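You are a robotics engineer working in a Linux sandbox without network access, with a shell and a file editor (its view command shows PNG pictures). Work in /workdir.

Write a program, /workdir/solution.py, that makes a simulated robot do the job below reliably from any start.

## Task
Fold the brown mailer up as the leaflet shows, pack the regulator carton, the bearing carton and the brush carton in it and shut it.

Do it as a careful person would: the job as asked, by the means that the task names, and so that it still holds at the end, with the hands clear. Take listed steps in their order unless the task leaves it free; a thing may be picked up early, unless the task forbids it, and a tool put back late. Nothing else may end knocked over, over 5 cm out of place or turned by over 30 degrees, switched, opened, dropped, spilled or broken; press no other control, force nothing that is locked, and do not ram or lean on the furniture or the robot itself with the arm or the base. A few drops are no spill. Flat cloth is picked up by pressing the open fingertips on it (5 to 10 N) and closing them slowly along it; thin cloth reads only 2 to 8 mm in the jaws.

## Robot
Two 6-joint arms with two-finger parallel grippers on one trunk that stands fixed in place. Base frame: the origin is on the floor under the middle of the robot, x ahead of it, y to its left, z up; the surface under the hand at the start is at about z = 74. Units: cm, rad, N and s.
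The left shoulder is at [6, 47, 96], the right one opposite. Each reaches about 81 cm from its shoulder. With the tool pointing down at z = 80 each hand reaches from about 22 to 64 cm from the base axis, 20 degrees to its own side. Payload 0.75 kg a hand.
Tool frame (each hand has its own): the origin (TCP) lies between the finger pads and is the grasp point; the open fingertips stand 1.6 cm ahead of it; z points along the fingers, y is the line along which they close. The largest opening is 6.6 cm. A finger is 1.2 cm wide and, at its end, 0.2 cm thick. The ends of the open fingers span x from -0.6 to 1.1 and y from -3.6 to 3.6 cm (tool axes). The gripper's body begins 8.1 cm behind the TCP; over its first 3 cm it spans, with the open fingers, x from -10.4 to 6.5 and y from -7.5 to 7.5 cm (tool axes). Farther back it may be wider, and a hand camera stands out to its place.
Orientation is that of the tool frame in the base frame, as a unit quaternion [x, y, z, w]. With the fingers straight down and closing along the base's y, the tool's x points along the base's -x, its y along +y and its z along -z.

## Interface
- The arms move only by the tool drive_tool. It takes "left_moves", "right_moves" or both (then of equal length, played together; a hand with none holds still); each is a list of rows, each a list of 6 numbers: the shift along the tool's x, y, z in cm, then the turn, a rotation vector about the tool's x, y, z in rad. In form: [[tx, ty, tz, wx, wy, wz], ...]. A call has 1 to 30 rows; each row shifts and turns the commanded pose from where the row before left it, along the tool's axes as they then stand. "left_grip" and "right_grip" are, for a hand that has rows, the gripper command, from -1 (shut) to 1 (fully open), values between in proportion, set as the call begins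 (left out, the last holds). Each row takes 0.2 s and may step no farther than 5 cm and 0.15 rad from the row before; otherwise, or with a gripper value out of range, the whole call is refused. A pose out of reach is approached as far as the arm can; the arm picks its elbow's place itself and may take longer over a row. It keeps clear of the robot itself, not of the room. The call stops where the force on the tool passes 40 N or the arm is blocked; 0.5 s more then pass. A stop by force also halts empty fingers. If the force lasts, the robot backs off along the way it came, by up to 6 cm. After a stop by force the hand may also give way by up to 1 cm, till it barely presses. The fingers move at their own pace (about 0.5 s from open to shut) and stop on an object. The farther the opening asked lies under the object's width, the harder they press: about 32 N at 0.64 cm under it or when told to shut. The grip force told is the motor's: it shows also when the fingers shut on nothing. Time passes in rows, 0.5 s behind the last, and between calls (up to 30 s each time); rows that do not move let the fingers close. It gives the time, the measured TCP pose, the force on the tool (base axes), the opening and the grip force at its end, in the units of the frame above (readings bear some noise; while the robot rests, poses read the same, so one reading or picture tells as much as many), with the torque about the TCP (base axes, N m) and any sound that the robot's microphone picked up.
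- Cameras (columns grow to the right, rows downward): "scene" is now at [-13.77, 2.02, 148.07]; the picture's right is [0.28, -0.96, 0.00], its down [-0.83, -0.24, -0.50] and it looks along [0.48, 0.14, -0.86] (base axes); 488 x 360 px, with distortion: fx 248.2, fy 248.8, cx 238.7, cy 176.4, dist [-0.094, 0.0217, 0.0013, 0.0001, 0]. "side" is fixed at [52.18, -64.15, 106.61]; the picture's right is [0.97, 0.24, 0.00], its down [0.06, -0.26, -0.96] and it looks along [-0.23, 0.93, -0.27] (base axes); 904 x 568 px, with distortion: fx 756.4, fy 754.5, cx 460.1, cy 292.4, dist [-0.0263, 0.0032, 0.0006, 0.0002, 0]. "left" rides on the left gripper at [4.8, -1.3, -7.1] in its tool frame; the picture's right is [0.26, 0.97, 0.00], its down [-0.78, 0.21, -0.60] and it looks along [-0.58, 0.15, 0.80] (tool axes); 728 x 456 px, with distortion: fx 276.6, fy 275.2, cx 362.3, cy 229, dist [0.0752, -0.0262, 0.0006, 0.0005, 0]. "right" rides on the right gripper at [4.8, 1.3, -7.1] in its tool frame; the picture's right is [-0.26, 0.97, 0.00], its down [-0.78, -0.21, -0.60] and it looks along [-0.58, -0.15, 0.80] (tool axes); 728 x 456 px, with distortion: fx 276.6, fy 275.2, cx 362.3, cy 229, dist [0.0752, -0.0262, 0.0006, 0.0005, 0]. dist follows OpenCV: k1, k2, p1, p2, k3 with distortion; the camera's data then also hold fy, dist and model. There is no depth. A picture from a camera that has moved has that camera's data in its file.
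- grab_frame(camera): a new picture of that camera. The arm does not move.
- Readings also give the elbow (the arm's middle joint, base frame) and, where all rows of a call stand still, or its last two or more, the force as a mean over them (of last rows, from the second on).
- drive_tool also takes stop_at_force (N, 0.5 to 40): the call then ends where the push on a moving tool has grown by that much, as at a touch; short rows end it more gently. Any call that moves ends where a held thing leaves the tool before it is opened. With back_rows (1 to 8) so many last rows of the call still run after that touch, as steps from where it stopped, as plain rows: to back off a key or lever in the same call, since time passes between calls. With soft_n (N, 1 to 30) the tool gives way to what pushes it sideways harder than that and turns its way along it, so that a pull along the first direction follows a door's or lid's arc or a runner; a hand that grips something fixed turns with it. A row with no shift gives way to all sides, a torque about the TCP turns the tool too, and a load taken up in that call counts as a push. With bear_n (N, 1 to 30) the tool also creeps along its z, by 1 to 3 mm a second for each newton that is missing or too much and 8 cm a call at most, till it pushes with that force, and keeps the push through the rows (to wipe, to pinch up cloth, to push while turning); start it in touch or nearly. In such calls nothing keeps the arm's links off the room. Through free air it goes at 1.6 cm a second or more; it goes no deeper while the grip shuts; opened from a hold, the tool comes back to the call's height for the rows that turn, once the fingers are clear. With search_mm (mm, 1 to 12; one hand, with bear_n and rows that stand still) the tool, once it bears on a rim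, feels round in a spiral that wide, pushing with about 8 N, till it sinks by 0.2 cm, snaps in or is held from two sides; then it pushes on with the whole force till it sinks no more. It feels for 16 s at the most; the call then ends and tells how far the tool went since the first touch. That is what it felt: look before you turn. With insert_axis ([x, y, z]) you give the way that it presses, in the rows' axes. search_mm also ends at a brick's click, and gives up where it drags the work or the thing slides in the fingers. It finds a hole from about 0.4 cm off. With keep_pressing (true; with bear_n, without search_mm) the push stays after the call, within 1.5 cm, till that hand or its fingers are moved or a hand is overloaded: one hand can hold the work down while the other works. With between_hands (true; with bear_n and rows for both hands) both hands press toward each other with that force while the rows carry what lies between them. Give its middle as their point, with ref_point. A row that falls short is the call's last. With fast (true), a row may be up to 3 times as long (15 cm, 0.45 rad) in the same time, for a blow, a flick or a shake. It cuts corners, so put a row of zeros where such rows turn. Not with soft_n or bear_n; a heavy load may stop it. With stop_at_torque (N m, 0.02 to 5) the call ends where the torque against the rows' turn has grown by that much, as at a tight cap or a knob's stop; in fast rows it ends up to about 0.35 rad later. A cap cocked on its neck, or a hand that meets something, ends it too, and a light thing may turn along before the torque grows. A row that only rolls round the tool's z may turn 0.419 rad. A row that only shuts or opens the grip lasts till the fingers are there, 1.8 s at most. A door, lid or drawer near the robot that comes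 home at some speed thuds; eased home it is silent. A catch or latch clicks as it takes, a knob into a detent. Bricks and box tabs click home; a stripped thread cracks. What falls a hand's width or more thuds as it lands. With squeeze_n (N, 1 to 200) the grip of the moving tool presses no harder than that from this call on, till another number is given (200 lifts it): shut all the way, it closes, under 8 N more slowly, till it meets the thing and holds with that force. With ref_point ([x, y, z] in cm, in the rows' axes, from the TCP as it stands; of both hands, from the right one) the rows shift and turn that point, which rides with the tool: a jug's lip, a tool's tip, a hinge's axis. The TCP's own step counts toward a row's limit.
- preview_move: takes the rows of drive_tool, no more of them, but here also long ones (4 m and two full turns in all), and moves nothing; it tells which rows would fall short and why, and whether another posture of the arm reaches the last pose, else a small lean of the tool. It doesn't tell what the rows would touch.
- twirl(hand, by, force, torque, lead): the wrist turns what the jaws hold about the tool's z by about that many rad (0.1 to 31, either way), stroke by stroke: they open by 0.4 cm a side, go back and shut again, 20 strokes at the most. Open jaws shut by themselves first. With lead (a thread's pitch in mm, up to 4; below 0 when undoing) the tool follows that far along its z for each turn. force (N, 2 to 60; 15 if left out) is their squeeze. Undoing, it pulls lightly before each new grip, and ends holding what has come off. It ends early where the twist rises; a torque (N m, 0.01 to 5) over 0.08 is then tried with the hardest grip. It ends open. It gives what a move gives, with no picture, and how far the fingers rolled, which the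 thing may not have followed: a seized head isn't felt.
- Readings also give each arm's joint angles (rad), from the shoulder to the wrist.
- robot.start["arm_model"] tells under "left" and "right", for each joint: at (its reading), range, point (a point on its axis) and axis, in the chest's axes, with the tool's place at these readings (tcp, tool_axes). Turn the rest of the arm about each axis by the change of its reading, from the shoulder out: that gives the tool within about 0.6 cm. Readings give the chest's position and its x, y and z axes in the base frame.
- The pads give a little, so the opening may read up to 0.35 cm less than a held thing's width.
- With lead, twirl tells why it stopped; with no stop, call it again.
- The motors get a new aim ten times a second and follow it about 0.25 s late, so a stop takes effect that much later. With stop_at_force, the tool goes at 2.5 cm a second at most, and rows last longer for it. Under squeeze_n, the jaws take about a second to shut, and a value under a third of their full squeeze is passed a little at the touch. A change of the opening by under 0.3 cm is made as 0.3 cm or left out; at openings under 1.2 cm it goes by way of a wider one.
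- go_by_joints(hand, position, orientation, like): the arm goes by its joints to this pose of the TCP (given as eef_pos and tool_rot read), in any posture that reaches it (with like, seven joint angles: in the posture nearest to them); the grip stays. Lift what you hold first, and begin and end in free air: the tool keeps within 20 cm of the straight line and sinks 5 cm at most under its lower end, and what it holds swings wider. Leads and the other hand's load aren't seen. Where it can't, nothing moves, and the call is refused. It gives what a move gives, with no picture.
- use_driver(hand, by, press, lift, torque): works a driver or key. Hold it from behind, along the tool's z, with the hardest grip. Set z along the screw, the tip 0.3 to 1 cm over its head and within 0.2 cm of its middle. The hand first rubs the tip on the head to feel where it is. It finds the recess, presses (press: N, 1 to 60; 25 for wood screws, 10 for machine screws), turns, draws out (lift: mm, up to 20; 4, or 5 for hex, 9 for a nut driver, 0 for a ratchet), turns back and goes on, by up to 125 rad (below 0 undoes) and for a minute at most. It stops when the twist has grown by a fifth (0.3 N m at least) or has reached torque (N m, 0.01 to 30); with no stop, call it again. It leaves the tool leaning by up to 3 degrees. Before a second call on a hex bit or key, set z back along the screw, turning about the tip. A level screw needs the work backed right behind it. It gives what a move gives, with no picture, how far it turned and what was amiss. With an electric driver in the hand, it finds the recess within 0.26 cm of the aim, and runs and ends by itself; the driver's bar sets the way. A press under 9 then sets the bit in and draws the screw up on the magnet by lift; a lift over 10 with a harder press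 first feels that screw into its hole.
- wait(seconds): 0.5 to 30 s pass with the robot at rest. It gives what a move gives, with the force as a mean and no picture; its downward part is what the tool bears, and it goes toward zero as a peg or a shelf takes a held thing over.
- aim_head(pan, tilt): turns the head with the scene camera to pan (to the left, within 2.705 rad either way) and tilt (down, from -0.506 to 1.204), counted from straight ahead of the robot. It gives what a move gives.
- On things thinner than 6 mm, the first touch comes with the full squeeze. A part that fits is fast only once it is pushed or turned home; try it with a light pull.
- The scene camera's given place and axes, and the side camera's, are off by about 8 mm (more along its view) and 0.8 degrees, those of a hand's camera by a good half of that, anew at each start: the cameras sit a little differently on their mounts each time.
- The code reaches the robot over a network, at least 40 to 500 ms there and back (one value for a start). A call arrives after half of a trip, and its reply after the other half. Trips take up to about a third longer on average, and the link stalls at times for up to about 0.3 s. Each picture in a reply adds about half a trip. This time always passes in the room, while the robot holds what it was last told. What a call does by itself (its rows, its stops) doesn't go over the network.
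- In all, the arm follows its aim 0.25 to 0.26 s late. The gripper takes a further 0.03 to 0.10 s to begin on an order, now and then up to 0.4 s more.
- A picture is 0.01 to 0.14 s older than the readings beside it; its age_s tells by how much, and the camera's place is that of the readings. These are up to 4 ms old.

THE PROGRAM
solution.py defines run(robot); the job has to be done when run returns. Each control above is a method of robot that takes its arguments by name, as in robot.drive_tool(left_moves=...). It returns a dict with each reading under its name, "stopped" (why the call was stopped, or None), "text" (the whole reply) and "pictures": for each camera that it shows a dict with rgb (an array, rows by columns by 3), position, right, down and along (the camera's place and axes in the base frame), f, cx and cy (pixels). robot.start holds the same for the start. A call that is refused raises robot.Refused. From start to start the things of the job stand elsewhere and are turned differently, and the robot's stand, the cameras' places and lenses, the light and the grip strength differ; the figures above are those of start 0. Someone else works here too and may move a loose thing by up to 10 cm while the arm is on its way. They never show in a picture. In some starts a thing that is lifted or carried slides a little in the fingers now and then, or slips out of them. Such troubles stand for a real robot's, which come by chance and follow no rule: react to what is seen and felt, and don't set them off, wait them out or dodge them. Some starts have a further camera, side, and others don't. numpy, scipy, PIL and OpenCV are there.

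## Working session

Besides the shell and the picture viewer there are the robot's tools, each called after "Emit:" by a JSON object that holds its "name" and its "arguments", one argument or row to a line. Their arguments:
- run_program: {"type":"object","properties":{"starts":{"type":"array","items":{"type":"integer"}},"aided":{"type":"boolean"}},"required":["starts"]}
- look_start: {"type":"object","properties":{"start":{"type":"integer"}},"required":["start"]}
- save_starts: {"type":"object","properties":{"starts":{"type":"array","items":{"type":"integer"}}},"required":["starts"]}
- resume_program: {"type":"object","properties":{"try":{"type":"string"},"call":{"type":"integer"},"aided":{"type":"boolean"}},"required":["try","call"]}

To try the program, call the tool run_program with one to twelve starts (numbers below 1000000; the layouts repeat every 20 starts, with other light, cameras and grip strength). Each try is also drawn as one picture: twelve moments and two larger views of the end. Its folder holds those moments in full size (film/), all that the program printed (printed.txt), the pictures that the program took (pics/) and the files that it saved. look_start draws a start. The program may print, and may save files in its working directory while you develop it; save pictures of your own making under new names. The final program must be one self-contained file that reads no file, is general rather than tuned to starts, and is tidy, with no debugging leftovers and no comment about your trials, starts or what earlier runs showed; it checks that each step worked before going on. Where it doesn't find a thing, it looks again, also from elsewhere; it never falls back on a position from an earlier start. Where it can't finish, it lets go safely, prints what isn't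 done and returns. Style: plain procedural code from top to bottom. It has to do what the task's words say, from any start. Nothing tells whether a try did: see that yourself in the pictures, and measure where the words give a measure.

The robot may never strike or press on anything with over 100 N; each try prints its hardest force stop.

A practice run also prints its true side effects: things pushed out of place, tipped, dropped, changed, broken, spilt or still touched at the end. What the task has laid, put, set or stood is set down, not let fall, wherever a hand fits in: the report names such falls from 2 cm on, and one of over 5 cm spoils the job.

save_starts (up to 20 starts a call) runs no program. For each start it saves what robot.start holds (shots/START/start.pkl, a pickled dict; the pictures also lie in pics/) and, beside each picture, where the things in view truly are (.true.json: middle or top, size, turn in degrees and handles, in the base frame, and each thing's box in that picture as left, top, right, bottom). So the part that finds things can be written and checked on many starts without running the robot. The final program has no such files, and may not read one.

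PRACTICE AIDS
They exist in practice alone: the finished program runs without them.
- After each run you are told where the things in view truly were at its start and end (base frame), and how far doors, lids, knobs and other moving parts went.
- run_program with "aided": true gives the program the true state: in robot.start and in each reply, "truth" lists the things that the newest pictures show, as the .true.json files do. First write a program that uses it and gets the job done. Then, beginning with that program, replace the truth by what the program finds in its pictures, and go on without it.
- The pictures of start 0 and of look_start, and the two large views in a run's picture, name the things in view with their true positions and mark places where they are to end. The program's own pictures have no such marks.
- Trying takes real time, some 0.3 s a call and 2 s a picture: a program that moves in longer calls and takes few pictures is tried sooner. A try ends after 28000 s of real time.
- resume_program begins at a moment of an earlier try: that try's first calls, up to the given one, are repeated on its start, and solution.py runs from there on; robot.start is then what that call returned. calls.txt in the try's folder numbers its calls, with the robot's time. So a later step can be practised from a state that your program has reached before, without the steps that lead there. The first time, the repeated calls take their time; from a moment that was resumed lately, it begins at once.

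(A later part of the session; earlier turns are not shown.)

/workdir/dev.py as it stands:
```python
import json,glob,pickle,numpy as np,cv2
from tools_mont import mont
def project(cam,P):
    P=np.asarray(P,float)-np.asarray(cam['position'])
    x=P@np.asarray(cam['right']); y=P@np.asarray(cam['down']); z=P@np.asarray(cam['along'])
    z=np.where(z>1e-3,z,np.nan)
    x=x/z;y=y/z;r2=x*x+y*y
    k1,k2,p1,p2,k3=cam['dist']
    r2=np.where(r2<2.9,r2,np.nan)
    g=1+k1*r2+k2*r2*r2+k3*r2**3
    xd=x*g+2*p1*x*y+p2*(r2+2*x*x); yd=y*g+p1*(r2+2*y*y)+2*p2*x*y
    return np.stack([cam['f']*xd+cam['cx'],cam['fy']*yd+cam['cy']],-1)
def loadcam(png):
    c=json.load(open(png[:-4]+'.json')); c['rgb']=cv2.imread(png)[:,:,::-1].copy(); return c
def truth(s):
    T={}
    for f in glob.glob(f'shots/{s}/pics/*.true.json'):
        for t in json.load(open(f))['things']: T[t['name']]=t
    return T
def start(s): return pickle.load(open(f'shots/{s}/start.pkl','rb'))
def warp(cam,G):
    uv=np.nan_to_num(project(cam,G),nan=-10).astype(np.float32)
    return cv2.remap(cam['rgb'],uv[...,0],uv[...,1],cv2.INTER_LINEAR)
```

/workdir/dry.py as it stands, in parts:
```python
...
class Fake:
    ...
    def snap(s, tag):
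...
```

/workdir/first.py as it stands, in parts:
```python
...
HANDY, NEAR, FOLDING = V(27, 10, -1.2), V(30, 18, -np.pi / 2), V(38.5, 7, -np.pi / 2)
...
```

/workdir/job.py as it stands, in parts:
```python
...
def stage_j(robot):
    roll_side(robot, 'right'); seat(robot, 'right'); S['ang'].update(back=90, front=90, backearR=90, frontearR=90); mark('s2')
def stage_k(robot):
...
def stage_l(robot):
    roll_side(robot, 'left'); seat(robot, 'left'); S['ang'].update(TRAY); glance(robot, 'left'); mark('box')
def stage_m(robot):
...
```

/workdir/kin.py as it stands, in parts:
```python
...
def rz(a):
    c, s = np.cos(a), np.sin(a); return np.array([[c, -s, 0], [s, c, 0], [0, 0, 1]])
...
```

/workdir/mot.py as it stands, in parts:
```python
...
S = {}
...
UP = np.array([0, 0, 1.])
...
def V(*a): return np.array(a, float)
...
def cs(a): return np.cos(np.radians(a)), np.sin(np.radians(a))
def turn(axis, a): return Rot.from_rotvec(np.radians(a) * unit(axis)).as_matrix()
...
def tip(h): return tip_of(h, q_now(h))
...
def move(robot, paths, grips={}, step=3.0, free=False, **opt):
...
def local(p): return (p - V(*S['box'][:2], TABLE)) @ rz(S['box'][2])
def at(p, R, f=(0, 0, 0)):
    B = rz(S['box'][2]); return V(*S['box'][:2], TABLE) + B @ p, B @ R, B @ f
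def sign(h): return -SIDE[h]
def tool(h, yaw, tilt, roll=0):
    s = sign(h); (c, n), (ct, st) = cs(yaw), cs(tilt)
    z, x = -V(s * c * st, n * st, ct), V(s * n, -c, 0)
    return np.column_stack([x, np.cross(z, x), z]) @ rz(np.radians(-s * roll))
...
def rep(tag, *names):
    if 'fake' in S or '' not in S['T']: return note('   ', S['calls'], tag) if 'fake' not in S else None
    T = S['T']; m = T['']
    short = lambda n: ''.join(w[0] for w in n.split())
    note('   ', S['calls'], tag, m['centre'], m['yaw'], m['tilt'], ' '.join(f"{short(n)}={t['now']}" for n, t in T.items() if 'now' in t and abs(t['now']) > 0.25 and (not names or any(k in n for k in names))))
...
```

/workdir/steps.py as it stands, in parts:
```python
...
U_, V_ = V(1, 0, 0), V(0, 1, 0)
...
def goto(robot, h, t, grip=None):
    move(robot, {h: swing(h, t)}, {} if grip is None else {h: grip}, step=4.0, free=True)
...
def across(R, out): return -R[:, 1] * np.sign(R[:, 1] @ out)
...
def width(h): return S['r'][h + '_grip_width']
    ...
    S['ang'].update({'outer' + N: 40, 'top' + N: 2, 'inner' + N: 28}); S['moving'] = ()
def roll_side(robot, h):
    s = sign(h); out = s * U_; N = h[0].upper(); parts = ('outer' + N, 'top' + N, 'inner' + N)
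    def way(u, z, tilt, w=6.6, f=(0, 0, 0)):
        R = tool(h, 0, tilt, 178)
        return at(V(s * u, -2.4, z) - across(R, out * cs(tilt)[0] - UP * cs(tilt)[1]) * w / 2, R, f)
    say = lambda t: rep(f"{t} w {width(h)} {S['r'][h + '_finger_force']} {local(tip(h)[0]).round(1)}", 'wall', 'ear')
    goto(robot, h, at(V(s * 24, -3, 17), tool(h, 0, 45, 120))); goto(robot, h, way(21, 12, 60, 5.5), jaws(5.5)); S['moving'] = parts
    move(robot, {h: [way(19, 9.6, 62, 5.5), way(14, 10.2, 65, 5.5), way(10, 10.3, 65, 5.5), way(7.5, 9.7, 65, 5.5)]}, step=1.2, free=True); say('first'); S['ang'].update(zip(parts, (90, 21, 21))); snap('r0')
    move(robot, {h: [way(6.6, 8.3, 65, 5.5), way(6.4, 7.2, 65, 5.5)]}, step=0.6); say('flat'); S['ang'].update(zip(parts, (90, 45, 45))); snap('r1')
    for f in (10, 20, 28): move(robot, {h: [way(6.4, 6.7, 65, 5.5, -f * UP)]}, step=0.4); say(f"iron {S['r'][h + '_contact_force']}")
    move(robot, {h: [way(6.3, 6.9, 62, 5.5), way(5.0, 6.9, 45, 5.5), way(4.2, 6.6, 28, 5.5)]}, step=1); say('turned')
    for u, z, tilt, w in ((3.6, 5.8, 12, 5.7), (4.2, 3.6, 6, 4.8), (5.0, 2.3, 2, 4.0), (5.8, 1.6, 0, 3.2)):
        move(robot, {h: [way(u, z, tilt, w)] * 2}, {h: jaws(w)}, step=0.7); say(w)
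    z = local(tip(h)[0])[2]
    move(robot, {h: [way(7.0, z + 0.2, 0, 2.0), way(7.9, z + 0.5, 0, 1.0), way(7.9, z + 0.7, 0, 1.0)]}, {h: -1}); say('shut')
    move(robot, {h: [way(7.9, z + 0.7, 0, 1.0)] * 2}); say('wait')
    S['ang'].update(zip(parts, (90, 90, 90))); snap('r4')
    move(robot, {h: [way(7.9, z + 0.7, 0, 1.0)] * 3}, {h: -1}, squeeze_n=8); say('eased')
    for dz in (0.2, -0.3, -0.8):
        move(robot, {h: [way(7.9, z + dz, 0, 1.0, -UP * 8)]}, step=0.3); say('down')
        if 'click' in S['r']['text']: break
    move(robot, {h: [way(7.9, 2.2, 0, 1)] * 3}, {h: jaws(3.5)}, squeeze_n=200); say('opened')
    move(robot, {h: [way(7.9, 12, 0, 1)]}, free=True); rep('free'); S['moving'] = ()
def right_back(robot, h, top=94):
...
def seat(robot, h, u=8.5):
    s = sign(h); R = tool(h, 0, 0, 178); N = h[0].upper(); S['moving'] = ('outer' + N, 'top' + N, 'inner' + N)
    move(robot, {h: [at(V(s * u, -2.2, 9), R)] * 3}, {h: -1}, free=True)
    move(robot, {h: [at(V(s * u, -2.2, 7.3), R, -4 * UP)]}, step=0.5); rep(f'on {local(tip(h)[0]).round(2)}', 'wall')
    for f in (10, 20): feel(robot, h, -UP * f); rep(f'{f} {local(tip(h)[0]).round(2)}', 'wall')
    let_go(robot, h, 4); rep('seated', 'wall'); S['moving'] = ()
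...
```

```bash
cd /workdir && cat pack.py
```

```text
from first import *
PACKING = V(32.5, 2, -np.pi / 2)
TRAY = dict(front=90, back=90, **{n + s: 90 for n in ('outer', 'top', 'inner', 'frontear', 'backear') for s in 'LR'})
SLOTS = {'regulator': (-2.2, 0.1, 0.3), 'bearing': (-2.8, -1.5, 2.3), 'brush': (3.1, -0.8, 0.3)}
def paint(image, P, value=1):
    cv2.fillConvexPoly(image, cv2.convexHull(((P[:, 1::-1] - GRID[0, 0, 1::-1]) * 8).round().astype(np.int32)), value, shift=2)
def grown(image, r):
    return cv2.dilate(image, cv2.getStructuringElement(cv2.MORPH_ELLIPSE, (int(4 * r) | 1,) * 2))
def map_cartons(but=None):
    S['heights'] = S['relief'].copy()
    for kind, spot in S['cartons'].items():
        if kind != but: paint(S['heights'], cuboid(kind, spot), CARTONS[kind][2])
def spy(robot, name, kind, near=None):
    pic = shoot(robot, name)
    if 'fake' in S: return S['fake'].cartons[kind]
    got = find_carton(name, pic, kind, near); log_carton(name, pic, kind, got)
    if not got or got[1] < (0.25 if name in SIDE else -0.15): return None
    period = np.pi / 2 if kind == 'bearing' else np.pi
    return got[0] if near is None else got[0] + UP * period * round((near[2] - got[0][2]) / period)
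def log_carton(name, pic, kind, got):
    n = S['views'] = S.get('views', 0) + 1; im = pic['rgb'][:, :, ::-1].copy(); T = S['T'].get(kind + ' carton')
    pickle.dump((name, pic, kind, S['box'], S['fix'], S['T']), open(f'view_{n:03d}.pkl', 'wb'))
    if got: cv2.polylines(im, [(cv2.convexHull(lens(name, pic)[0](cuboid(kind, got[0])).astype(np.float32)) * 4).astype(np.int32)], True, (0, 0, 255), 1, cv2.LINE_AA, 2)
    cv2.putText(im, f"{n} {name} {kind}", (5, 20), 0, 0.6, (255, 255, 255), 2); cv2.imwrite(f'view_{n:03d}.jpg', im)
    note('  view', n, name, kind, *((got[0] * (1, 1, 57.3), float(got[1])) if got else ()), 'true', T and (T['centre'], T['yaw']))
def seek(robot, kind):
    for h in SIDE: visit(robot, h, aside(h), 1)
    spot = spy(robot, 'scene', kind)
    for h, yaw in (('right', 0), ('left', 0), ('right', -35), ('left', 35)):
        if spot is None:
            visit(robot, h, (aside(h)[0] + V(6, -8 * SIDE[h], 0), SQUARE @ tool(h, -40 - yaw * SIDE[h], 50, 90))); spot = spy(robot, h, kind); visit(robot, h, aside(h))
    if spot is None: raise Stuck(f'the {kind} carton is not to be seen')
    S['cartons'][kind] = spot
def list_cartons(robot):
    S['cartons'] = {}; S['relief'] = S['heights']
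    for kind, size in CARTONS.items():
        seek(robot, kind)
        S['relief'][(np.linalg.norm(GRID[..., :2] - S['cartons'][kind][:2] - (0.8, 0), axis=-1) < np.hypot(*size[:2]) / 2 + 1.8) & (S['relief'] < 3)] = 0
def astride(yaw, lean, mount, tilt=0):
    along = V(np.cos(yaw), np.sin(yaw), 0)
    return turn(along, tilt) @ pointing(UP * cs(lean)[0] + along * cs(lean)[1], along * mount)
def workable(h, t, mailer, spare=1.3):
    return all(reaches(h, x, spare) and room(x) > 0.9 and gap(h, x, mailer) > 0.8 for x in (t, over(t)))
def over(t): return lifted(t, 3, 5)
def grasps(kind, spot, mailer, square=False):
    map_cartons(kind); skews = {'regulator': (0,), 'bearing': (0, -10, 10), 'brush': (0, -12, 12, -22, 22)}[kind]
    ways = product(*([(0,)] * 3 if square else [(0, 12, 22, 30, 38, 45), skews, (0, -8, 8)]), range(0, 4, 1 if kind == 'bearing' else 2), (-1, 1), SIDE)
    for lean, skew, tilt, quarter, mount, h in sorted(ways, key=lambda w: w[0] + 2 * abs(w[1]) + 4 * abs(w[2])):
        yaw = spot[2] + np.radians(90 * quarter + skew); R = astride(yaw, lean, mount, tilt)
        off = (1.6 * mount * (kind == 'regulator') + 0.7 * mount * (kind == 'brush')) if lean == 0 else -0.7 * cs(lean)[1]
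        t = V(spot[0] + off * np.cos(yaw), spot[1] + off * np.sin(yaw), TABLE + 0.65 + 0.5 * cs(lean)[1]), R
        if workable(h, t, mailer) and height_at(t[0] + np.outer((-1, 1), R[:, 1]) * (CARTONS[kind][1] / 2 + 0.8), S['heights']).max() < 1.5 + S.get('crowded', 0):
            yield dict(hand=h, pose=t, yaw=yaw, lean=lean, mount=mount, tilt=tilt, off=off)
def put_pose(grasp, spot):
    p = V(spot[0] + grasp['off'] * np.cos(spot[2]), spot[1] + grasp['off'] * np.sin(spot[2]), grasp['pose'][0][2])
    return p, astride(spot[2], grasp['lean'], grasp['mount'], grasp['tilt'])
def free_spots(kind, banned):
    map_cartons(kind); taken = grown(((S['heights'] > 0.5) | (banned > 0)).astype(np.uint8), np.hypot(*CARTONS[kind][:2]) / 2 + 1)
    return GRID[::3, ::3][taken[::3, ::3] == 0][:, :2]
def find_put(grasp, spots, mailer, later):
    h = grasp['hand']; far = np.linalg.norm(spots - shoulder(h)[:2], axis=1); ok = far < 58.5 + 21 * cs(grasp['lean'])[1]
    cost = np.linalg.norm(spots - grasp['pose'][0][:2], axis=1) + 0.7 * np.maximum(far - 54, 0) + 0.3 * grasp['lean'] + 99 * ~ok
    for i in np.argsort(cost)[:min(40, ok.sum())]:
        facing = np.arctan2(*(shoulder(h)[:2] - spots[i])[::-1])
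        for yaw in facing + np.radians((0, 30, -30, 60, -60, 90, -90, 135, -135, 180)):
            spot = V(*spots[i], yaw); t = put_pose(grasp, spot)
            if workable(h, t, mailer, 2) and later(h, t, spot): return dict(grasp, goal=spot, cost=cost[i])
def route(h, t, mailer, load=0):
    start = aim(h)[:2]; high = lambda x, z: (V(*x[0][:2], max(x[0][2], z)), x[1]); best = (-99, [t])
    between_ = (shoulder(h) + unit((start[0] + t[0] - 2 * shoulder(h)) * (1, 1, 0)) * 42) * (1, 1, 0) + UP * 90, aside(h)[1]
    for stops in ([t], [high(start, 88), high(t, 88), t], [between_, t], [high(start, 90), aside(h), t]):
        if not all(reaches(h, x, 0.5) for x in stops[:-1]): continue
        qs = [S['aim'][h]] + [solve(h, x) for x in stops]
        path = [tip_of(h, a + (b - a) * k) for a, b in zip(qs, qs[1:]) for k in np.linspace(0, 1, 2 + int(abs(b - a).max() / 0.09))[1:]]
        worst = min(min(room(x), gap(h, x, mailer, load), x[0][2] - TABLE - height_at(x[0][None], S['heights'])[0] - load / 3) for x in path)
        if worst > best[0] + 0.2: best = worst, path
        if worst > 0.8: break
    note('   route', float(best[0])); return best[1]
def travel(robot, h, t, grip=None, load=0):
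    return move(robot, {h: route(h, t, mailer_points(), load) + [t[:2]]}, {} if grip is None else {h: grip}, step=4.0, free=True)
def holding(h, kind): return 'fake' in S or abs(width(h) - CARTONS[kind][1] + 0.1) < 0.55
def clear_of(robot, h):
    g = OTHER[h]
    if np.linalg.norm(tip(g)[0] - aside(g)[0]) > 4: travel(robot, g, aside(g), 1)
def approach(robot, kind, plan):
    for _ in range(5):
        spot = S['cartons'][kind]; job = plan(spot)
        if job is None: return None
        h = job['hand']; clear_of(robot, h); map_cartons(); travel(robot, h, over(job['pose']), 1)
        seen = spy(robot, h, kind, spot)
        if seen is None: travel(robot, h, aside(h)); seek(robot, kind); continue
        S['cartons'][kind] = seen; job = plan(seen)
        if job and job['hand'] == h and np.linalg.norm(over(job['pose'])[0] - tip(h)[0]) < 2.5 and Rot.from_matrix(job['pose'][1].T @ tip(h)[1]).magnitude() < 0.5: return job
    raise Stuck(f'no steady view of the {kind} carton')
def pick(robot, kind, grasp):
    h, t = grasp['hand'], grasp['pose']
    descend(robot, h, t, (3.5, 2.0, 0.9, 0), jaws(CARTONS[kind][1] + 2.2)); miss = tip(h)[0] - t[0]
    if miss[2] < 0.6:
        move(robot, {h: [tip(h)] * 6}, {h: -1}, squeeze_n=25); grasp['pose'] = (V(*t[0][:2], tip(h)[0][2]), t[1]); note('   pick', kind, 'miss', miss, 'w', width(h), *[(k, grasp[k]) for k in ('hand', 'lean', 'mount', 'tilt')])
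        if holding(h, kind) and move(robot, {h: [lifted(t, 4)]}, step=1.2, free=True) and holding(h, kind): return True
    note('   pick failed', miss, width(h))
    move(robot, {h: [tip(h)] * 3 + [over(t)]}, {h: 1}, squeeze_n=200, free=True); return False
def put(robot, kind, h, t, ways):
    arrived = travel(robot, h, ways[0], load=CARTONS[kind][0] / 2) and move(robot, {h: ways}, step=2.5, free=True)
    if not holding(h, kind):
        note('   lost', kind, width(h)); move(robot, {h: [tip(h)]}, {h: 1}, squeeze_n=200, free=True); return False
    if not arrived: raise Stuck(f'the way with the {kind} carton is blocked')
    top = ways[-1][0][2] - t[0][2]; descend(robot, h, t, [top - 1.2] + [z for z in (3.5, 1.5, 0.6, -0.15) if z < top - 2])
    done = holding(h, kind); note('   put', kind, tip(h)[0] - t[0], width(h), S['r'][h + '_contact_force'])
    move(robot, {h: [aim(h)] * 3 + [lifted(t, 2)]}, {h: jaws(CARTONS[kind][1] + 0.6)}, step=1, squeeze_n=200); move(robot, {h: ways[::-1]}, free=True)
    if 'fake' in S: S['fake'].cartons[kind] = S['next']
    return done
def rake_plan(kind, spot, mailer):
    map_cartons(kind)
    for lean in (35, 42, 48):
        for swing_ in (0, 15, -15, 30, -30):
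            for h in SIDE:
                yaw = np.arctan2(*(shoulder(h)[:2] - spot[:2])[::-1]) + np.radians(swing_); along = V(np.cos(yaw), np.sin(yaw), 0)
                a, b, c = CARTONS[kind]; skew = spot[2] - yaw
                depth = min(a / 2 / max(abs(np.cos(skew)), 0.01), b / 2 / max(abs(np.sin(skew)), 0.01)) + 1.8 * min(abs(np.tan(skew)), 1 / max(abs(np.tan(skew)), 0.01))
                t = V(*spot[:2], TABLE + c - 0.35) - along * (depth + 2.4), astride(yaw, lean, -1)
                lane = np.array([cuboid(kind, spot)[::2] + along * d for d in (2, 4, 6, 8)])
                if workable(h, t, mailer, 1.0) and height_at(lane, S['heights']).max() < 0.5: return dict(hand=h, pose=t, along=along, yaw=yaw, lean=lean)
def rake(robot, kind):
    job = approach(robot, kind, lambda spot: rake_plan(kind, spot, mailer_points()))
    if job is None: raise Stuck(f'the {kind} carton is out of reach')
    h, t = job['hand'], job['pose']; note('   rake', kind, job['lean'])
    descend(robot, h, t, (3, 1.5, 0.4), jaws(2.6)); p = t[0]
    move(robot, {h: [(p, t[1])] + [(p + job['along'] * d - 0.3 * UP, astride(job['yaw'], job['lean'] - d, -1)) for d in (2, 9)]}, step=0.8)
    move(robot, {h: [lifted(aim(h), 3), over(aim(h))]}, {h: 1}, free=True); S['cartons'][kind] = S['cartons'][kind] + job['along'] * 7
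    if 'fake' in S: S['fake'].cartons[kind] = S['cartons'][kind]
    seen = spy(robot, h, kind, S['cartons'][kind])
    if seen is not None: S['cartons'][kind] = seen
def shift_carton(robot, kind, banned, later):
    def plan(spot):
        mailer = mailer_points(); spots = free_spots(kind, banned); kinds = {}
        for grasp in grasps(kind, spot, mailer): kinds.setdefault((grasp['hand'], grasp['lean'], grasp['mount']), grasp)
        jobs = [find_put(grasp, spots, mailer, later) for grasp in kinds.values()]
        return min(filter(None, jobs), key=lambda job: job['cost'], default=None)
    job = approach(robot, kind, plan)
    if job is None: return rake(robot, kind)
    if pick(robot, kind, job):
        t = put_pose(job, job['goal']); S['next'] = job['goal']; note('   to', job['goal'] * (1, 1, 57.3))
        if put(robot, kind, job['hand'], t, [lifted(t, 4)]): S['cartons'][kind] = job['goal']
def swept():
    zone = np.zeros(GRID.shape[:2], np.uint8); box = S['box'] if tuck_in_reach() else HANDY
    stops = [(S['box'], 1), (box, 1), (V(*NEAR[:2], box[2]), 1), (NEAR, 0), (FOLDING, 0)]
    if box is HANDY: paint(zone, V(*product((20, 27), (-5, 3), (0,))) @ rz(S['box'][2]).T + V(*S['box'][:2], 0))
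    for (a, low), (b, _) in zip(stops, stops[1:]):
        for box in np.linspace(a, b, 16):
            for name in PANELS:
                if low or name not in LIDS: paint(zone, corners(name, {'tuck': 80}) @ rz(box[2]).T + V(*box[:2], 0))
    for u, v0, v1 in ((25.5, -6.5, 6.5), (16.5, -15, 10.5)):
        paint(zone, V((-u, v0, 0), (u, v0, 0), (u, v1, 0), (-u, v1, 0)) @ SQUARE.T + V(*FOLDING[:2], 0))
    return zone
def clear_bench(robot):
    list_cartons(robot); zone = swept(); tray = mailer_points(PACKING, TRAY)
    lid = zone.copy()
    for name in PANELS: paint(lid, corners(name, {}) @ rz(S['box'][2]).T + V(*S['box'][:2], 0))
    for _ in range(8):
        handy = lambda kind, spot: any(grasps(kind, spot, tray))
        todo = [kind for kind, spot in S['cartons'].items() if height_at(cuboid(kind, spot), grown(zone, 0.8)).max() > 0.5 or not handy(kind, spot)]
        if not todo: break
        kind = min(todo, key=lambda k: min(np.linalg.norm(S['cartons'][k][:2] - shoulder(h)[:2]) for h in SIDE)); note('clear', kind, todo)
        shift_carton(robot, kind, lid, lambda h, t, spot: workable(h, t, tray))
    else: raise Stuck('the cartons lie in the way of the mailer')
    for h in SIDE: clear_of(robot, h)
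    map_cartons()
def pack(robot, kind):
    def upright(spot): return next(grasps(kind, spot, mailer_points(), True), None)
    for _ in range(7):
        job = approach(robot, kind, upright)
        if job is None:
            zone = np.zeros(GRID.shape[:2], np.uint8); paint(zone, V(*product((-11, 11), (-8, 8), (0,))) @ rz(S['box'][2]).T + V(*S['box'][:2], 0))
            shift_carton(robot, kind, zone, lambda h, t, spot: workable(h, (t[0], astride(spot[2], 0, -1)), mailer_points(), 3)); continue
        h = job['hand']
        if not pick(robot, kind, job): continue
        u, v, z = SLOTS[kind]; S['box'] = S['boxes'][h]; R = leaning(U_, 0, -V_); S['next'] = V(0, 0, 0); v -= abs(job['off']); low = job['pose'][0][2] - TABLE
        ways = [at(V(sign(h) * 19, -3, low + 4), R), at(V(sign(h) * 16, -3, low + 8.3), R), at(V(u, v, low + 8.3), R)]
        if put(robot, kind, h, at(V(u, v, z + low), R), ways): del S['cartons'][kind]; rep('packed ' + kind); return
    raise Stuck(f'the {kind} carton is not packed')
```

```bash
cd /workdir && cat > tmp/t1.py <<'E'
import sys; sys.path.insert(0,'/workdir')
from first import *
for box in (FOLDING, FOLDING+V(1.5,1,0.03)):
  S['box']=box
  for h in SIDE:
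    s=sign(h); out=s*U_
    for yaw,roll in ((0,178),(0,170),(0,162),(-10,178),(10,178)):
        row=[]
        for u,z,tilt in ((14,10,65),(6.4,6.7,65),(5,6.9,45),(4.2,6.6,28),(3.6,5.8,12),(7.9,2,0)):
            R=tool(h,yaw,tilt,roll); t=at(V(s*u,-2.4,z)-across(R,out*cs(tilt)[0]-UP*cs(tilt)[1])*2.75,R)
            q=ik(h,t[0]-1.6*R[:,2]@rz(box[2]).T,t[1]); row.append('%5.2f/%5.2f/%5.2f'%(q[3],q[4],q[5]) if q is not None else 'None')
        print(h,yaw,roll,*row)
E
python tmp/t1.py
```

```text
left 0 178  1.58/ 1.10/ 1.99  1.82/ 1.03/ 1.95  1.47/ 0.66/ 2.43  0.78/ 0.55/-3.09  0.23/ 0.73/-2.49 -0.00/ 0.79/-2.33
left 0 170  1.58/ 1.10/ 2.12  1.83/ 1.03/ 2.08  1.48/ 0.65/ 2.56  0.79/ 0.55/-2.95  0.23/ 0.72/-2.35 -0.00/ 0.79/-2.19
left 0 162  1.59/ 1.10/ 2.25  1.84/ 1.03/ 2.21  1.49/ 0.65/ 2.69  0.79/ 0.54/-2.81  0.23/ 0.72/-2.20 -0.00/ 0.78/-2.04
left -10 178  1.83/ 1.05/ 1.88  2.10/ 1.01/ 1.82  1.75/ 0.55/ 2.33  0.80/ 0.43/-2.93  0.19/ 0.68/-2.27 -0.00/ 0.79/-2.15
left 10 178  1.37/ 1.18/ 2.08  1.57/ 1.09/ 2.06  1.25/ 0.78/ 2.48  0.74/ 0.68/ 3.07  0.25/ 0.78/-2.70 -0.00/ 0.80/-2.51
right 0 178  1.88/ 0.93/ 2.11  2.00/ 0.84/ 2.13  1.35/ 0.52/ 2.85  0.53/ 0.63/-2.59  0.14/ 0.97/-2.21  0.00/ 1.08/-2.14
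right 0 170  1.89/ 0.93/ 2.24  2.02/ 0.84/ 2.26  1.36/ 0.52/ 2.98  0.53/ 0.62/-2.45  0.14/ 0.96/-2.07  0.00/ 1.07/-2.00
right 0 162  1.90/ 0.93/ 2.37  2.03/ 0.84/ 2.39  1.37/ 0.51/ 3.11  0.53/ 0.61/-2.30  0.14/ 0.96/-1.92  0.00/ 1.07/-1.85
right -10 178  2.18/ 0.87/ 1.97  2.33/ 0.78/ 1.97  1.57/ 0.36/ 2.79  0.44/ 0.52/-2.34  0.10/ 0.93/-2.00  0.00/ 1.07/-1.96
right 10 178  1.62/ 1.02/ 2.23  1.72/ 0.93/ 2.28  1.18/ 0.69/ 2.86  0.56/ 0.75/-2.79  0.18/ 1.02/-2.42  0.00/ 1.09/-2.32
left 0 178  1.57/ 1.10/ 2.00  1.81/ 1.03/ 1.96  1.46/ 0.66/ 2.44  0.78/ 0.56/-3.09  0.23/ 0.73/-2.50 -0.00/ 0.80/-2.34
left 0 170  1.58/ 1.10/ 2.13  1.82/ 1.03/ 2.08  1.47/ 0.66/ 2.57  0.78/ 0.55/-2.95  0.23/ 0.73/-2.35 -0.00/ 0.79/-2.19
left 0 162  1.58/ 1.10/ 2.26  1.83/ 1.03/ 2.22  1.48/ 0.65/ 2.70  0.79/ 0.55/-2.81  0.23/ 0.72/-2.20 -0.00/ 0.79/-2.04
left -10 178  1.82/ 1.05/ 1.89  2.09/ 1.00/ 1.83  1.74/ 0.55/ 2.34  0.80/ 0.44/-2.92  0.19/ 0.69/-2.28 -0.00/ 0.79/-2.15
left 10 178  1.36/ 1.18/ 2.09  1.56/ 1.10/ 2.07  1.25/ 0.79/ 2.49  0.73/ 0.68/ 3.07  0.25/ 0.79/-2.70 -0.00/ 0.81/-2.52
right 0 178  1.79/ 0.93/ 2.19  1.90/ 0.84/ 2.23  1.24/ 0.57/ 2.93  0.51/ 0.70/-2.61  0.15/ 1.03/-2.26  0.00/ 1.14/-2.19
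right 0 170  1.80/ 0.93/ 2.32  1.91/ 0.84/ 2.36  1.25/ 0.56/ 3.06  0.51/ 0.69/-2.47  0.15/ 1.03/-2.11  0.00/ 1.14/-2.04
right 0 162  1.81/ 0.93/ 2.46  1.92/ 0.84/ 2.49  1.26/ 0.56/-3.08  0.51/ 0.68/-2.32  0.15/ 1.02/-1.97  0.00/ 1.13/-1.90
right -10 178  2.08/ 0.85/ 2.06  2.22/ 0.76/ 2.06  1.41/ 0.40/ 2.91  0.43/ 0.58/-2.37  0.11/ 0.99/-2.05  0.00/ 1.14/-2.01
right 10 178  1.55/ 1.04/ 2.31  1.63/ 0.95/ 2.37  1.10/ 0.74/ 2.93  0.54/ 0.82/-2.79  0.18/ 1.10/-2.45  0.00/ 1.16/-2.37
```

```bash
cd /workdir && python - <<'E'
s=open('steps.py').read()
a=s.index("def roll_side"); b=s.index("    for u, z, tilt, w in ((3.6, 5.8")
new='''def iron(robot, h):
    s = sign(h); N = h[0].upper(); parts = ('outer' + N, 'top' + N, 'inner' + N)
    way = lambda u, z, tilt=68, f=0: at(V(s * u, -1.5, z), tool(h, 0, tilt, 90), V(-s * f / 7, 0, -f))
    say = lambda t: rep(f"{t} {local(tip(h)[0]).round(1)} {(S['r'][h + '_contact_force'] @ rz(S['box'][2])).round(0)}", 'wall', 'ear')
    goto(robot, h, way(22, 14, 55), -1); S['moving'] = parts
    move(robot, {h: [way(20, 10, 60), way(14, 10.6, 66), way(10, 10.8), way(7.5, 10.2), way(6.6, 9)]}, step=1.2, free=True); say('first'); S['ang'].update(zip(parts, (90, 10, 60))); snap('i0')
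    for z, tilt, f in ((8.3, 68, 8), (8.0, 68, 18), (7.7, 66, 27), (7.4, 58, 27)): move(robot, {h: [way(6.4, z, tilt, f)]}, step=0.4); say(f'iron {f}')
    S['ang'].update(zip(parts, (90, 90, 45))); snap('i1')
    move(robot, {h: [way(6.4, 8.5, 60), way(9, 11, 60), way(15, 14, 55), way(22, 16, 50)]}, step=2, free=True); rep('free', 'wall', 'ear')
    S['ang'].update(zip(parts, (50, 45, 42))); S['moving'] = ()
def roll_side(robot, h):
    s = sign(h); out = s * U_; N = h[0].upper(); parts = ('outer' + N, 'top' + N, 'inner' + N)
    def way(u, z, tilt, w=6.6, f=(0, 0, 0)):
        R = tool(h, 0, tilt, 178)
        return at(V(s * u, -2.4, z) - across(R, out * cs(tilt)[0] - UP * cs(tilt)[1]) * w / 2, R, f)
    say = lambda t: rep(f"{t} w {width(h)} {S['r'][h + '_finger_force']} {local(tip(h)[0]).round(1)}", 'wall', 'ear')
    goto(robot, h, at(V(s * 24, -3, 17), tool(h, 0, 20, 120))); goto(robot, h, way(18, 13, 17), 1); S['moving'] = parts
    move(robot, {h: [way(16, 11, 17), way(13, 9.6, 17), way(9, 8.8, 17)]}, step=1.2, free=True); say('first'); snap('r0')
    move(robot, {h: [way(5, 7.4, 17), way(3.6, 6.6, 17)]}, step=0.8); say('flat'); S['ang'].update(zip(parts, (90, 55, 55))); snap('r1')
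'''
open('steps.py','w').write(s[:a]+new+s[b:])
j=open('job.py').read()
j=j.replace("roll_side(robot, 'right')","iron(robot, 'right'); roll_side(robot, 'right')").replace("roll_side(robot, 'left')","iron(robot, 'left'); roll_side(robot, 'left')")
open('job.py','w').write(j)
E
python dry.py 10 i0 i1 r0 r1; python lg.py 055 "e4:box"
```

```text
   snap k103 {'lf:tuck': 0.2, 'rb:wingR': 0.5}
   snap k125 {'lf:tuck': 0.2, 'rf:backearR': 0.4}
   snap k66 {'lf:tuck': -0.1}
   snap d1 {'rf:backearR': 0.9, 'rf:innerR': 0.7}
   snap d2 {'lf:back': 0.9, 'rf:backearR': 0.9, 'rf:innerR': 0.7}
   snap f0 {'lf:front': 0.4, 'lb:lid': -0.1, 'lb:tuck': -0.1, 'lb:wingR': 0.1, 'rf:innerR': 0.7}
   snap f1 {'lf:front': 0.9, 'lb:lid': 0.9, 'lb:wingR': 0.9, 'rf:innerR': 0.7}
   snap backearL0 {'lf:backearL': 0.7, 'rf:innerR': 0.7}
   snap backearL30 {'lf:backearL': 0.7, 'rf:innerR': 0.7}
   snap backearL90 {'lf:backearL': 0.3, 'rf:innerR': 0.7}
   snap backearL135 {'lf:back': 0.8, 'lf:backearL': -0.1, 'lf:wingL': 0.3, 'lb:wingL': -0.1, 'rf:innerR': 0.7}
   snap backearL160 {'lf:back': -0.1, 'lf:lid': -0.1, 'lf:backearL': -0.1, 'lf:wingL': -0.1, 'lb:lid': 0.7, 'lb:tuck': 0.3, 'lb:wingL': -0.1, 'rf:innerR': 0.7}
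   snap frontearL0 {'lf:frontearL': 0.7, 'rf:innerR': 0.7}
   snap frontearL30 {'lf:frontearL': 0.1, 'rf:innerR': 0.7}
   snap frontearL90 {'lf:frontearL': 0.2, 'rf:innerR': 0.7}
   snap frontearL135 {'lf:frontearL': -0.1, 'lb:wingL': 0.6, 'rf:innerR': 0.7}
   snap frontearL160 {'lf:front': -0.1, 'lf:frontearL': -0.1, 'rf:innerR': 0.7}
   snap backearR0 {'lf:front': -0.1, 'lf:frontearL': 0.9, 'rf:backearR': -0.0}
   snap backearR30 {'lf:front': -0.1, 'lf:frontearL': 0.9, 'rf:backearR': 0.0}
   snap backearR90 {'lf:front': -0.1, 'lf:frontearL': 0.9, 'rf:backearR': 0.3}
   snap backearR135 {'lf:front': -0.1, 'lf:frontearL': 0.9, 'rf:backearR': -0.1, 'rb:frontearR': 1.0}
   snap backearR160 {'lf:front': -0.1, 'lf:frontearL': 0.9, 'rf:back': 0.3, 'rf:lid': 0.4, 'rf:backearR': -0.1, 'rf:wingR': 0.1, 'rb:frontearR': 1.0, 'rb:wingR': -0.1}
   snap frontearR0 {'lf:front': -0.1, 'lf:frontearL': 0.9}
   snap frontearR30 {'lf:front': -0.1, 'lf:frontearL': 0.9, 'rf:frontearR': 0.4}
   snap frontearR90 {'lf:front': -0.1, 'lf:frontearL': 0.9, 'rf:frontearR': 0.2}
   snap frontearR135 {'lf:front': -0.1, 'lf:frontearL': 0.9, 'rf:front': 0.7, 'rf:frontearR': -0.1}
   snap frontearR160 {'lf:front': -0.1, 'lf:frontearL': 0.9, 'rf:front': -0.1, 'rf:frontearR': -0.1}
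   snap s0 {'lf:front': -0.1, 'lf:frontearL': 0.9}
   snap i0 {'lf:front': -0.1, 'lf:frontearL': 0.9, 'rf:topR': 0.5, 'rf:innerR': -0.1, 'rb:wingR': 0.8}
   snap i1 {'lf:front': -0.1, 'lf:frontearL': 0.9, 'rf:frontearR': 0.5, 'rf:outerR': -0.0, 'rf:topR': -0.1, 'rf:innerR': 0.0, 'rb:wingR': 0.5}
   snap r0 {'lf:front': -0.1, 'lf:frontearL': 0.9, 'rf:innerR': -0.1}
   snap r1 {'lf:front': -0.1, 'lf:frontearL': 0.9, 'rf:outerR': 0.9, 'rf:innerR': 0.6}
   snap r4 {'lf:front': -0.1, 'lf:frontearL': 0.9, 'rf:front': 0.9, 'rf:frontearR': -0.1, 'rf:backearR': 0.9, 'rf:outerR': -0.1, 'rf:topR': -0.1, 'rf:innerR': -0.1}
   snap s0 {'lb:tuck': 0.1, 'rf:front': -0.1, 'rf:frontearR': 0.8, 'rf:outerR': 1.0, 'rf:topR': 0.4, 'rf:innerR': 0.4}
   snap i0 {'lf:topL': 0.5, 'lf:innerL': -0.1, 'lb:wingL': 0.6, 'rf:front': -0.1, 'rf:frontearR': 0.8, 'rf:outerR': 1.0, 'rf:topR': 0.4, 'rf:innerR': 0.4}
   snap i1 {'lf:frontearL': 0.5, 'lf:outerL': -0.0, 'lf:topL': -0.1, 'lf:innerL': 0.0, 'lb:wingL': -0.1, 'rf:front': -0.1, 'rf:frontearR': 0.8, 'rf:outerR': 1.0, 'rf:topR': 0.4, 'rf:innerR': 0.4}
   snap r0 {'lf:innerL': -0.1, 'rf:front': -0.1, 'rf:frontearR': 0.8, 'rf:outerR': 1.0, 'rf:topR': 0.4, 'rf:innerR': 0.4}
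   snap r1 {'lf:outerL': 0.9, 'lf:innerL': 0.6, 'rf:front': -0.1, 'rf:frontearR': 0.8, 'rf:outerR': 1.0, 'rf:topR': 0.4, 'rf:innerR': 0.4}
   snap r4 {'lf:front': 0.7, 'lf:frontearL': -0.1, 'lf:backearL': 0.6, 'lf:outerL': -0.1, 'lf:topL': -0.1, 'lf:innerL': -0.1, 'rf:front': -0.1, 'rf:frontearR': 0.8, 'rf:outerR': 1.0, 'rf:topR': 0.4, 'rf:innerR': 0.4}
   k0 carry_by_tuck<stage_d hands=0.2
   g0 rock<lift_edge lb:wingL=0.3
   g overfold_back<stage_e l:stand=-6.7
   d fold_over<fold_front lb:lid=-0.1 lb:tuck=-0.1 lb:wingR=0.1
   f goto<push_ear l:stand=-6.5
   f push_ear<stage_g l:stand=-7.3 lb:wingL=-0.1 lb:tuck=0.3 l:table=0.4
   e2 push_ear<stage_h rb:wingR=-0.1 r:table=0.4
   s2 visit<glance rb:tuck=-0.1
   s2 raise_side<stage_k lb:tuck=0.1
   s3 iron<stage_l lb:wingL=-0.1
   s3 roll_side<stage_l lb:tuck=-0.1
   s3 seat<stage_l lb:tuck=-0.1
   s3 feel<seat lb:tuck=0.4
   s3 let_go<seat lb:tuck=-0.1
   s3 visit<glance lb:tuck=-0.1
time 616 calls 306
resumed /workdir/runs/051_start10/mark_e4.pkl
 view 33 right n119/0.4 back=64.1 innerR=20.0 [39.47 7.34 -90.17] err [-0.33 -0.66 -0.17]
 218 scooped @39.8,8.0,74.1 -89/0 fw=89 bw=64 rfe=87 rbe=81 lfe=83 lbe=87 rwt=8 riw=38 liw=14 tf=12
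 219 pinch 0.2 [16.3 -0.8 4.6] @39.6,8.0,74.2 -90/0 rwt=11 riw=75
 220 70 @39.5,7.9,74.2 -91/0 row=66 rwt=-2 riw=26
 221 loose row=33 rwt=1 riw=38
 224 in [11.14 -0.92 6.89] row=58 riw=44
 225 in [8.09 -1.38 6.43] row=84 riw=34
 226 deep 0.24 [8.84 -1.69 5.94] row=88 rwt=-7 riw=16
227 r aim [13.7 -1.4 4.86] err [-1.17 -0.61 0.14] F [-9. 3. -1.] w 0.9
 227 45 0.9 [12.53 -2.01 5.] @39.5,7.9,74.4 -91/3 fw=92 row=54 rwt=16 riw=30
 228 20 1.15 [14.4 -1.86 2.91] @39.5,7.9,74.1 -91/0 fw=90 row=28 rwt=52 riw=22
 229 85 0.27 [9.22 -1.72 6.61] row=85 rwt=5 riw=5
 230 50 0.4 [12.67 -1.77 5.41] row=54 rwt=37
 231 free row=43 rwt=22 riw=18
 234 pushed bw=91
 235 free bw=89
MARK rb 236 t 483.7
 239 first w 6.55 0.1 [9.8 -2.3 9.1] row=75 rbe=88 rwt=31 riw=39
 240 flat w 6.55 0.1 [6.8 -2.2 6.8] row=90 rfe=90 rwt=40 riw=49
 241 5.7 w 5.74 0.0 [6.3 -2.2 5.5] rwt=47 riw=60
 242 4.8 w 4.77 0.5 [6.4 -2.1 3.7] rwt=58 riw=73
 243 4.0 w 3.99 0.4 [6.8 -2.1 2.6] rwt=61 riw=86
 244 3.2 w 3.33 0.7 [7.2 -2.2 2.] @39.6,8.0,74.2 -90/0 bw=86 riw=97
 245 shut w 0.82 26.7 [8.3 -2.6 1.9] @39.4,7.9,74.2 -92/0 rwt=66 riw=114
 246 wait w 0.82 26.1 [8.3 -2.6 1.9] 
 247 eased w 0.89 8.9 [8.3 -2.7 1.9] 
 248 down w 0.89 9.2 [8.3 -2.7 1.8] 
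 249 down w 0.9 9.5 [8.3 -2.6 1.7] 
 250 down w 0.9 6.8 [8.4 -2.6 0.9] 
 251 opened w 3.51 0.1 [8.6 -2.7 1.3] rwt=59 riw=110
 252 free row=51 rfe=87 rbe=83 rwt=37 riw=66
 254 on [8.49 -2.23 7.15] row=48 rwt=41 riw=78
 255 10 [8.45 -2.22 7.13] 
 256 20 [8.48 -2.21 7.1] 
 257 seated rwt=37 riw=66
MARK s2 257 t 518.4
```

```bash
cd /workdir && python - <<'E'
s=open('steps.py').read()
s=s.replace("at(V(s * u, -1.5, z), tool(h, 0, tilt, 90), V(-s * f / 7, 0, -f))","at(V(s * u, -1.2, z), tool(h, -9, tilt, 90), V(-s * f / 7, 0, -f))")
s=s.replace("move(robot, {h: [way(7.9, 12, 0, 1)]}, free=True); rep('free'); S['moving'] = ()","move(robot, {h: [way(7.9, 6, 0, 1), at(V(s * 8.4, -2.2, 10), turn(U_, 9) @ tool(h, 0, 0, 178))]}, free=True); rep('free'); S['moving'] = ()")
s=s.replace("s = sign(h); R = tool(h, 0, 0, 178); N = h[0].upper(); S['moving']","s = sign(h); R = turn(U_, 9) @ tool(h, 0, 0, 178); N = h[0].upper(); S['moving']")
open('steps.py','w').write(s)
E
python dry.py 10 | tail -9
```

```text
   g overfold_back<stage_e l:stand=-6.7
   d fold_over<fold_front lb:lid=-0.1 lb:tuck=-0.1 lb:wingR=0.1
   f goto<push_ear l:stand=-6.5
   f push_ear<stage_g l:stand=-7.3 lb:wingL=-0.1 lb:tuck=0.3 l:table=0.4
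   e2 push_ear<stage_h rb:wingR=-0.1 r:table=0.4
   s2 visit<glance rb:tuck=0.4
   s2 raise_side<stage_k lb:tuck=0.1
   s3 iron<stage_l lb:wingL=0.2
time 618 calls 306
```

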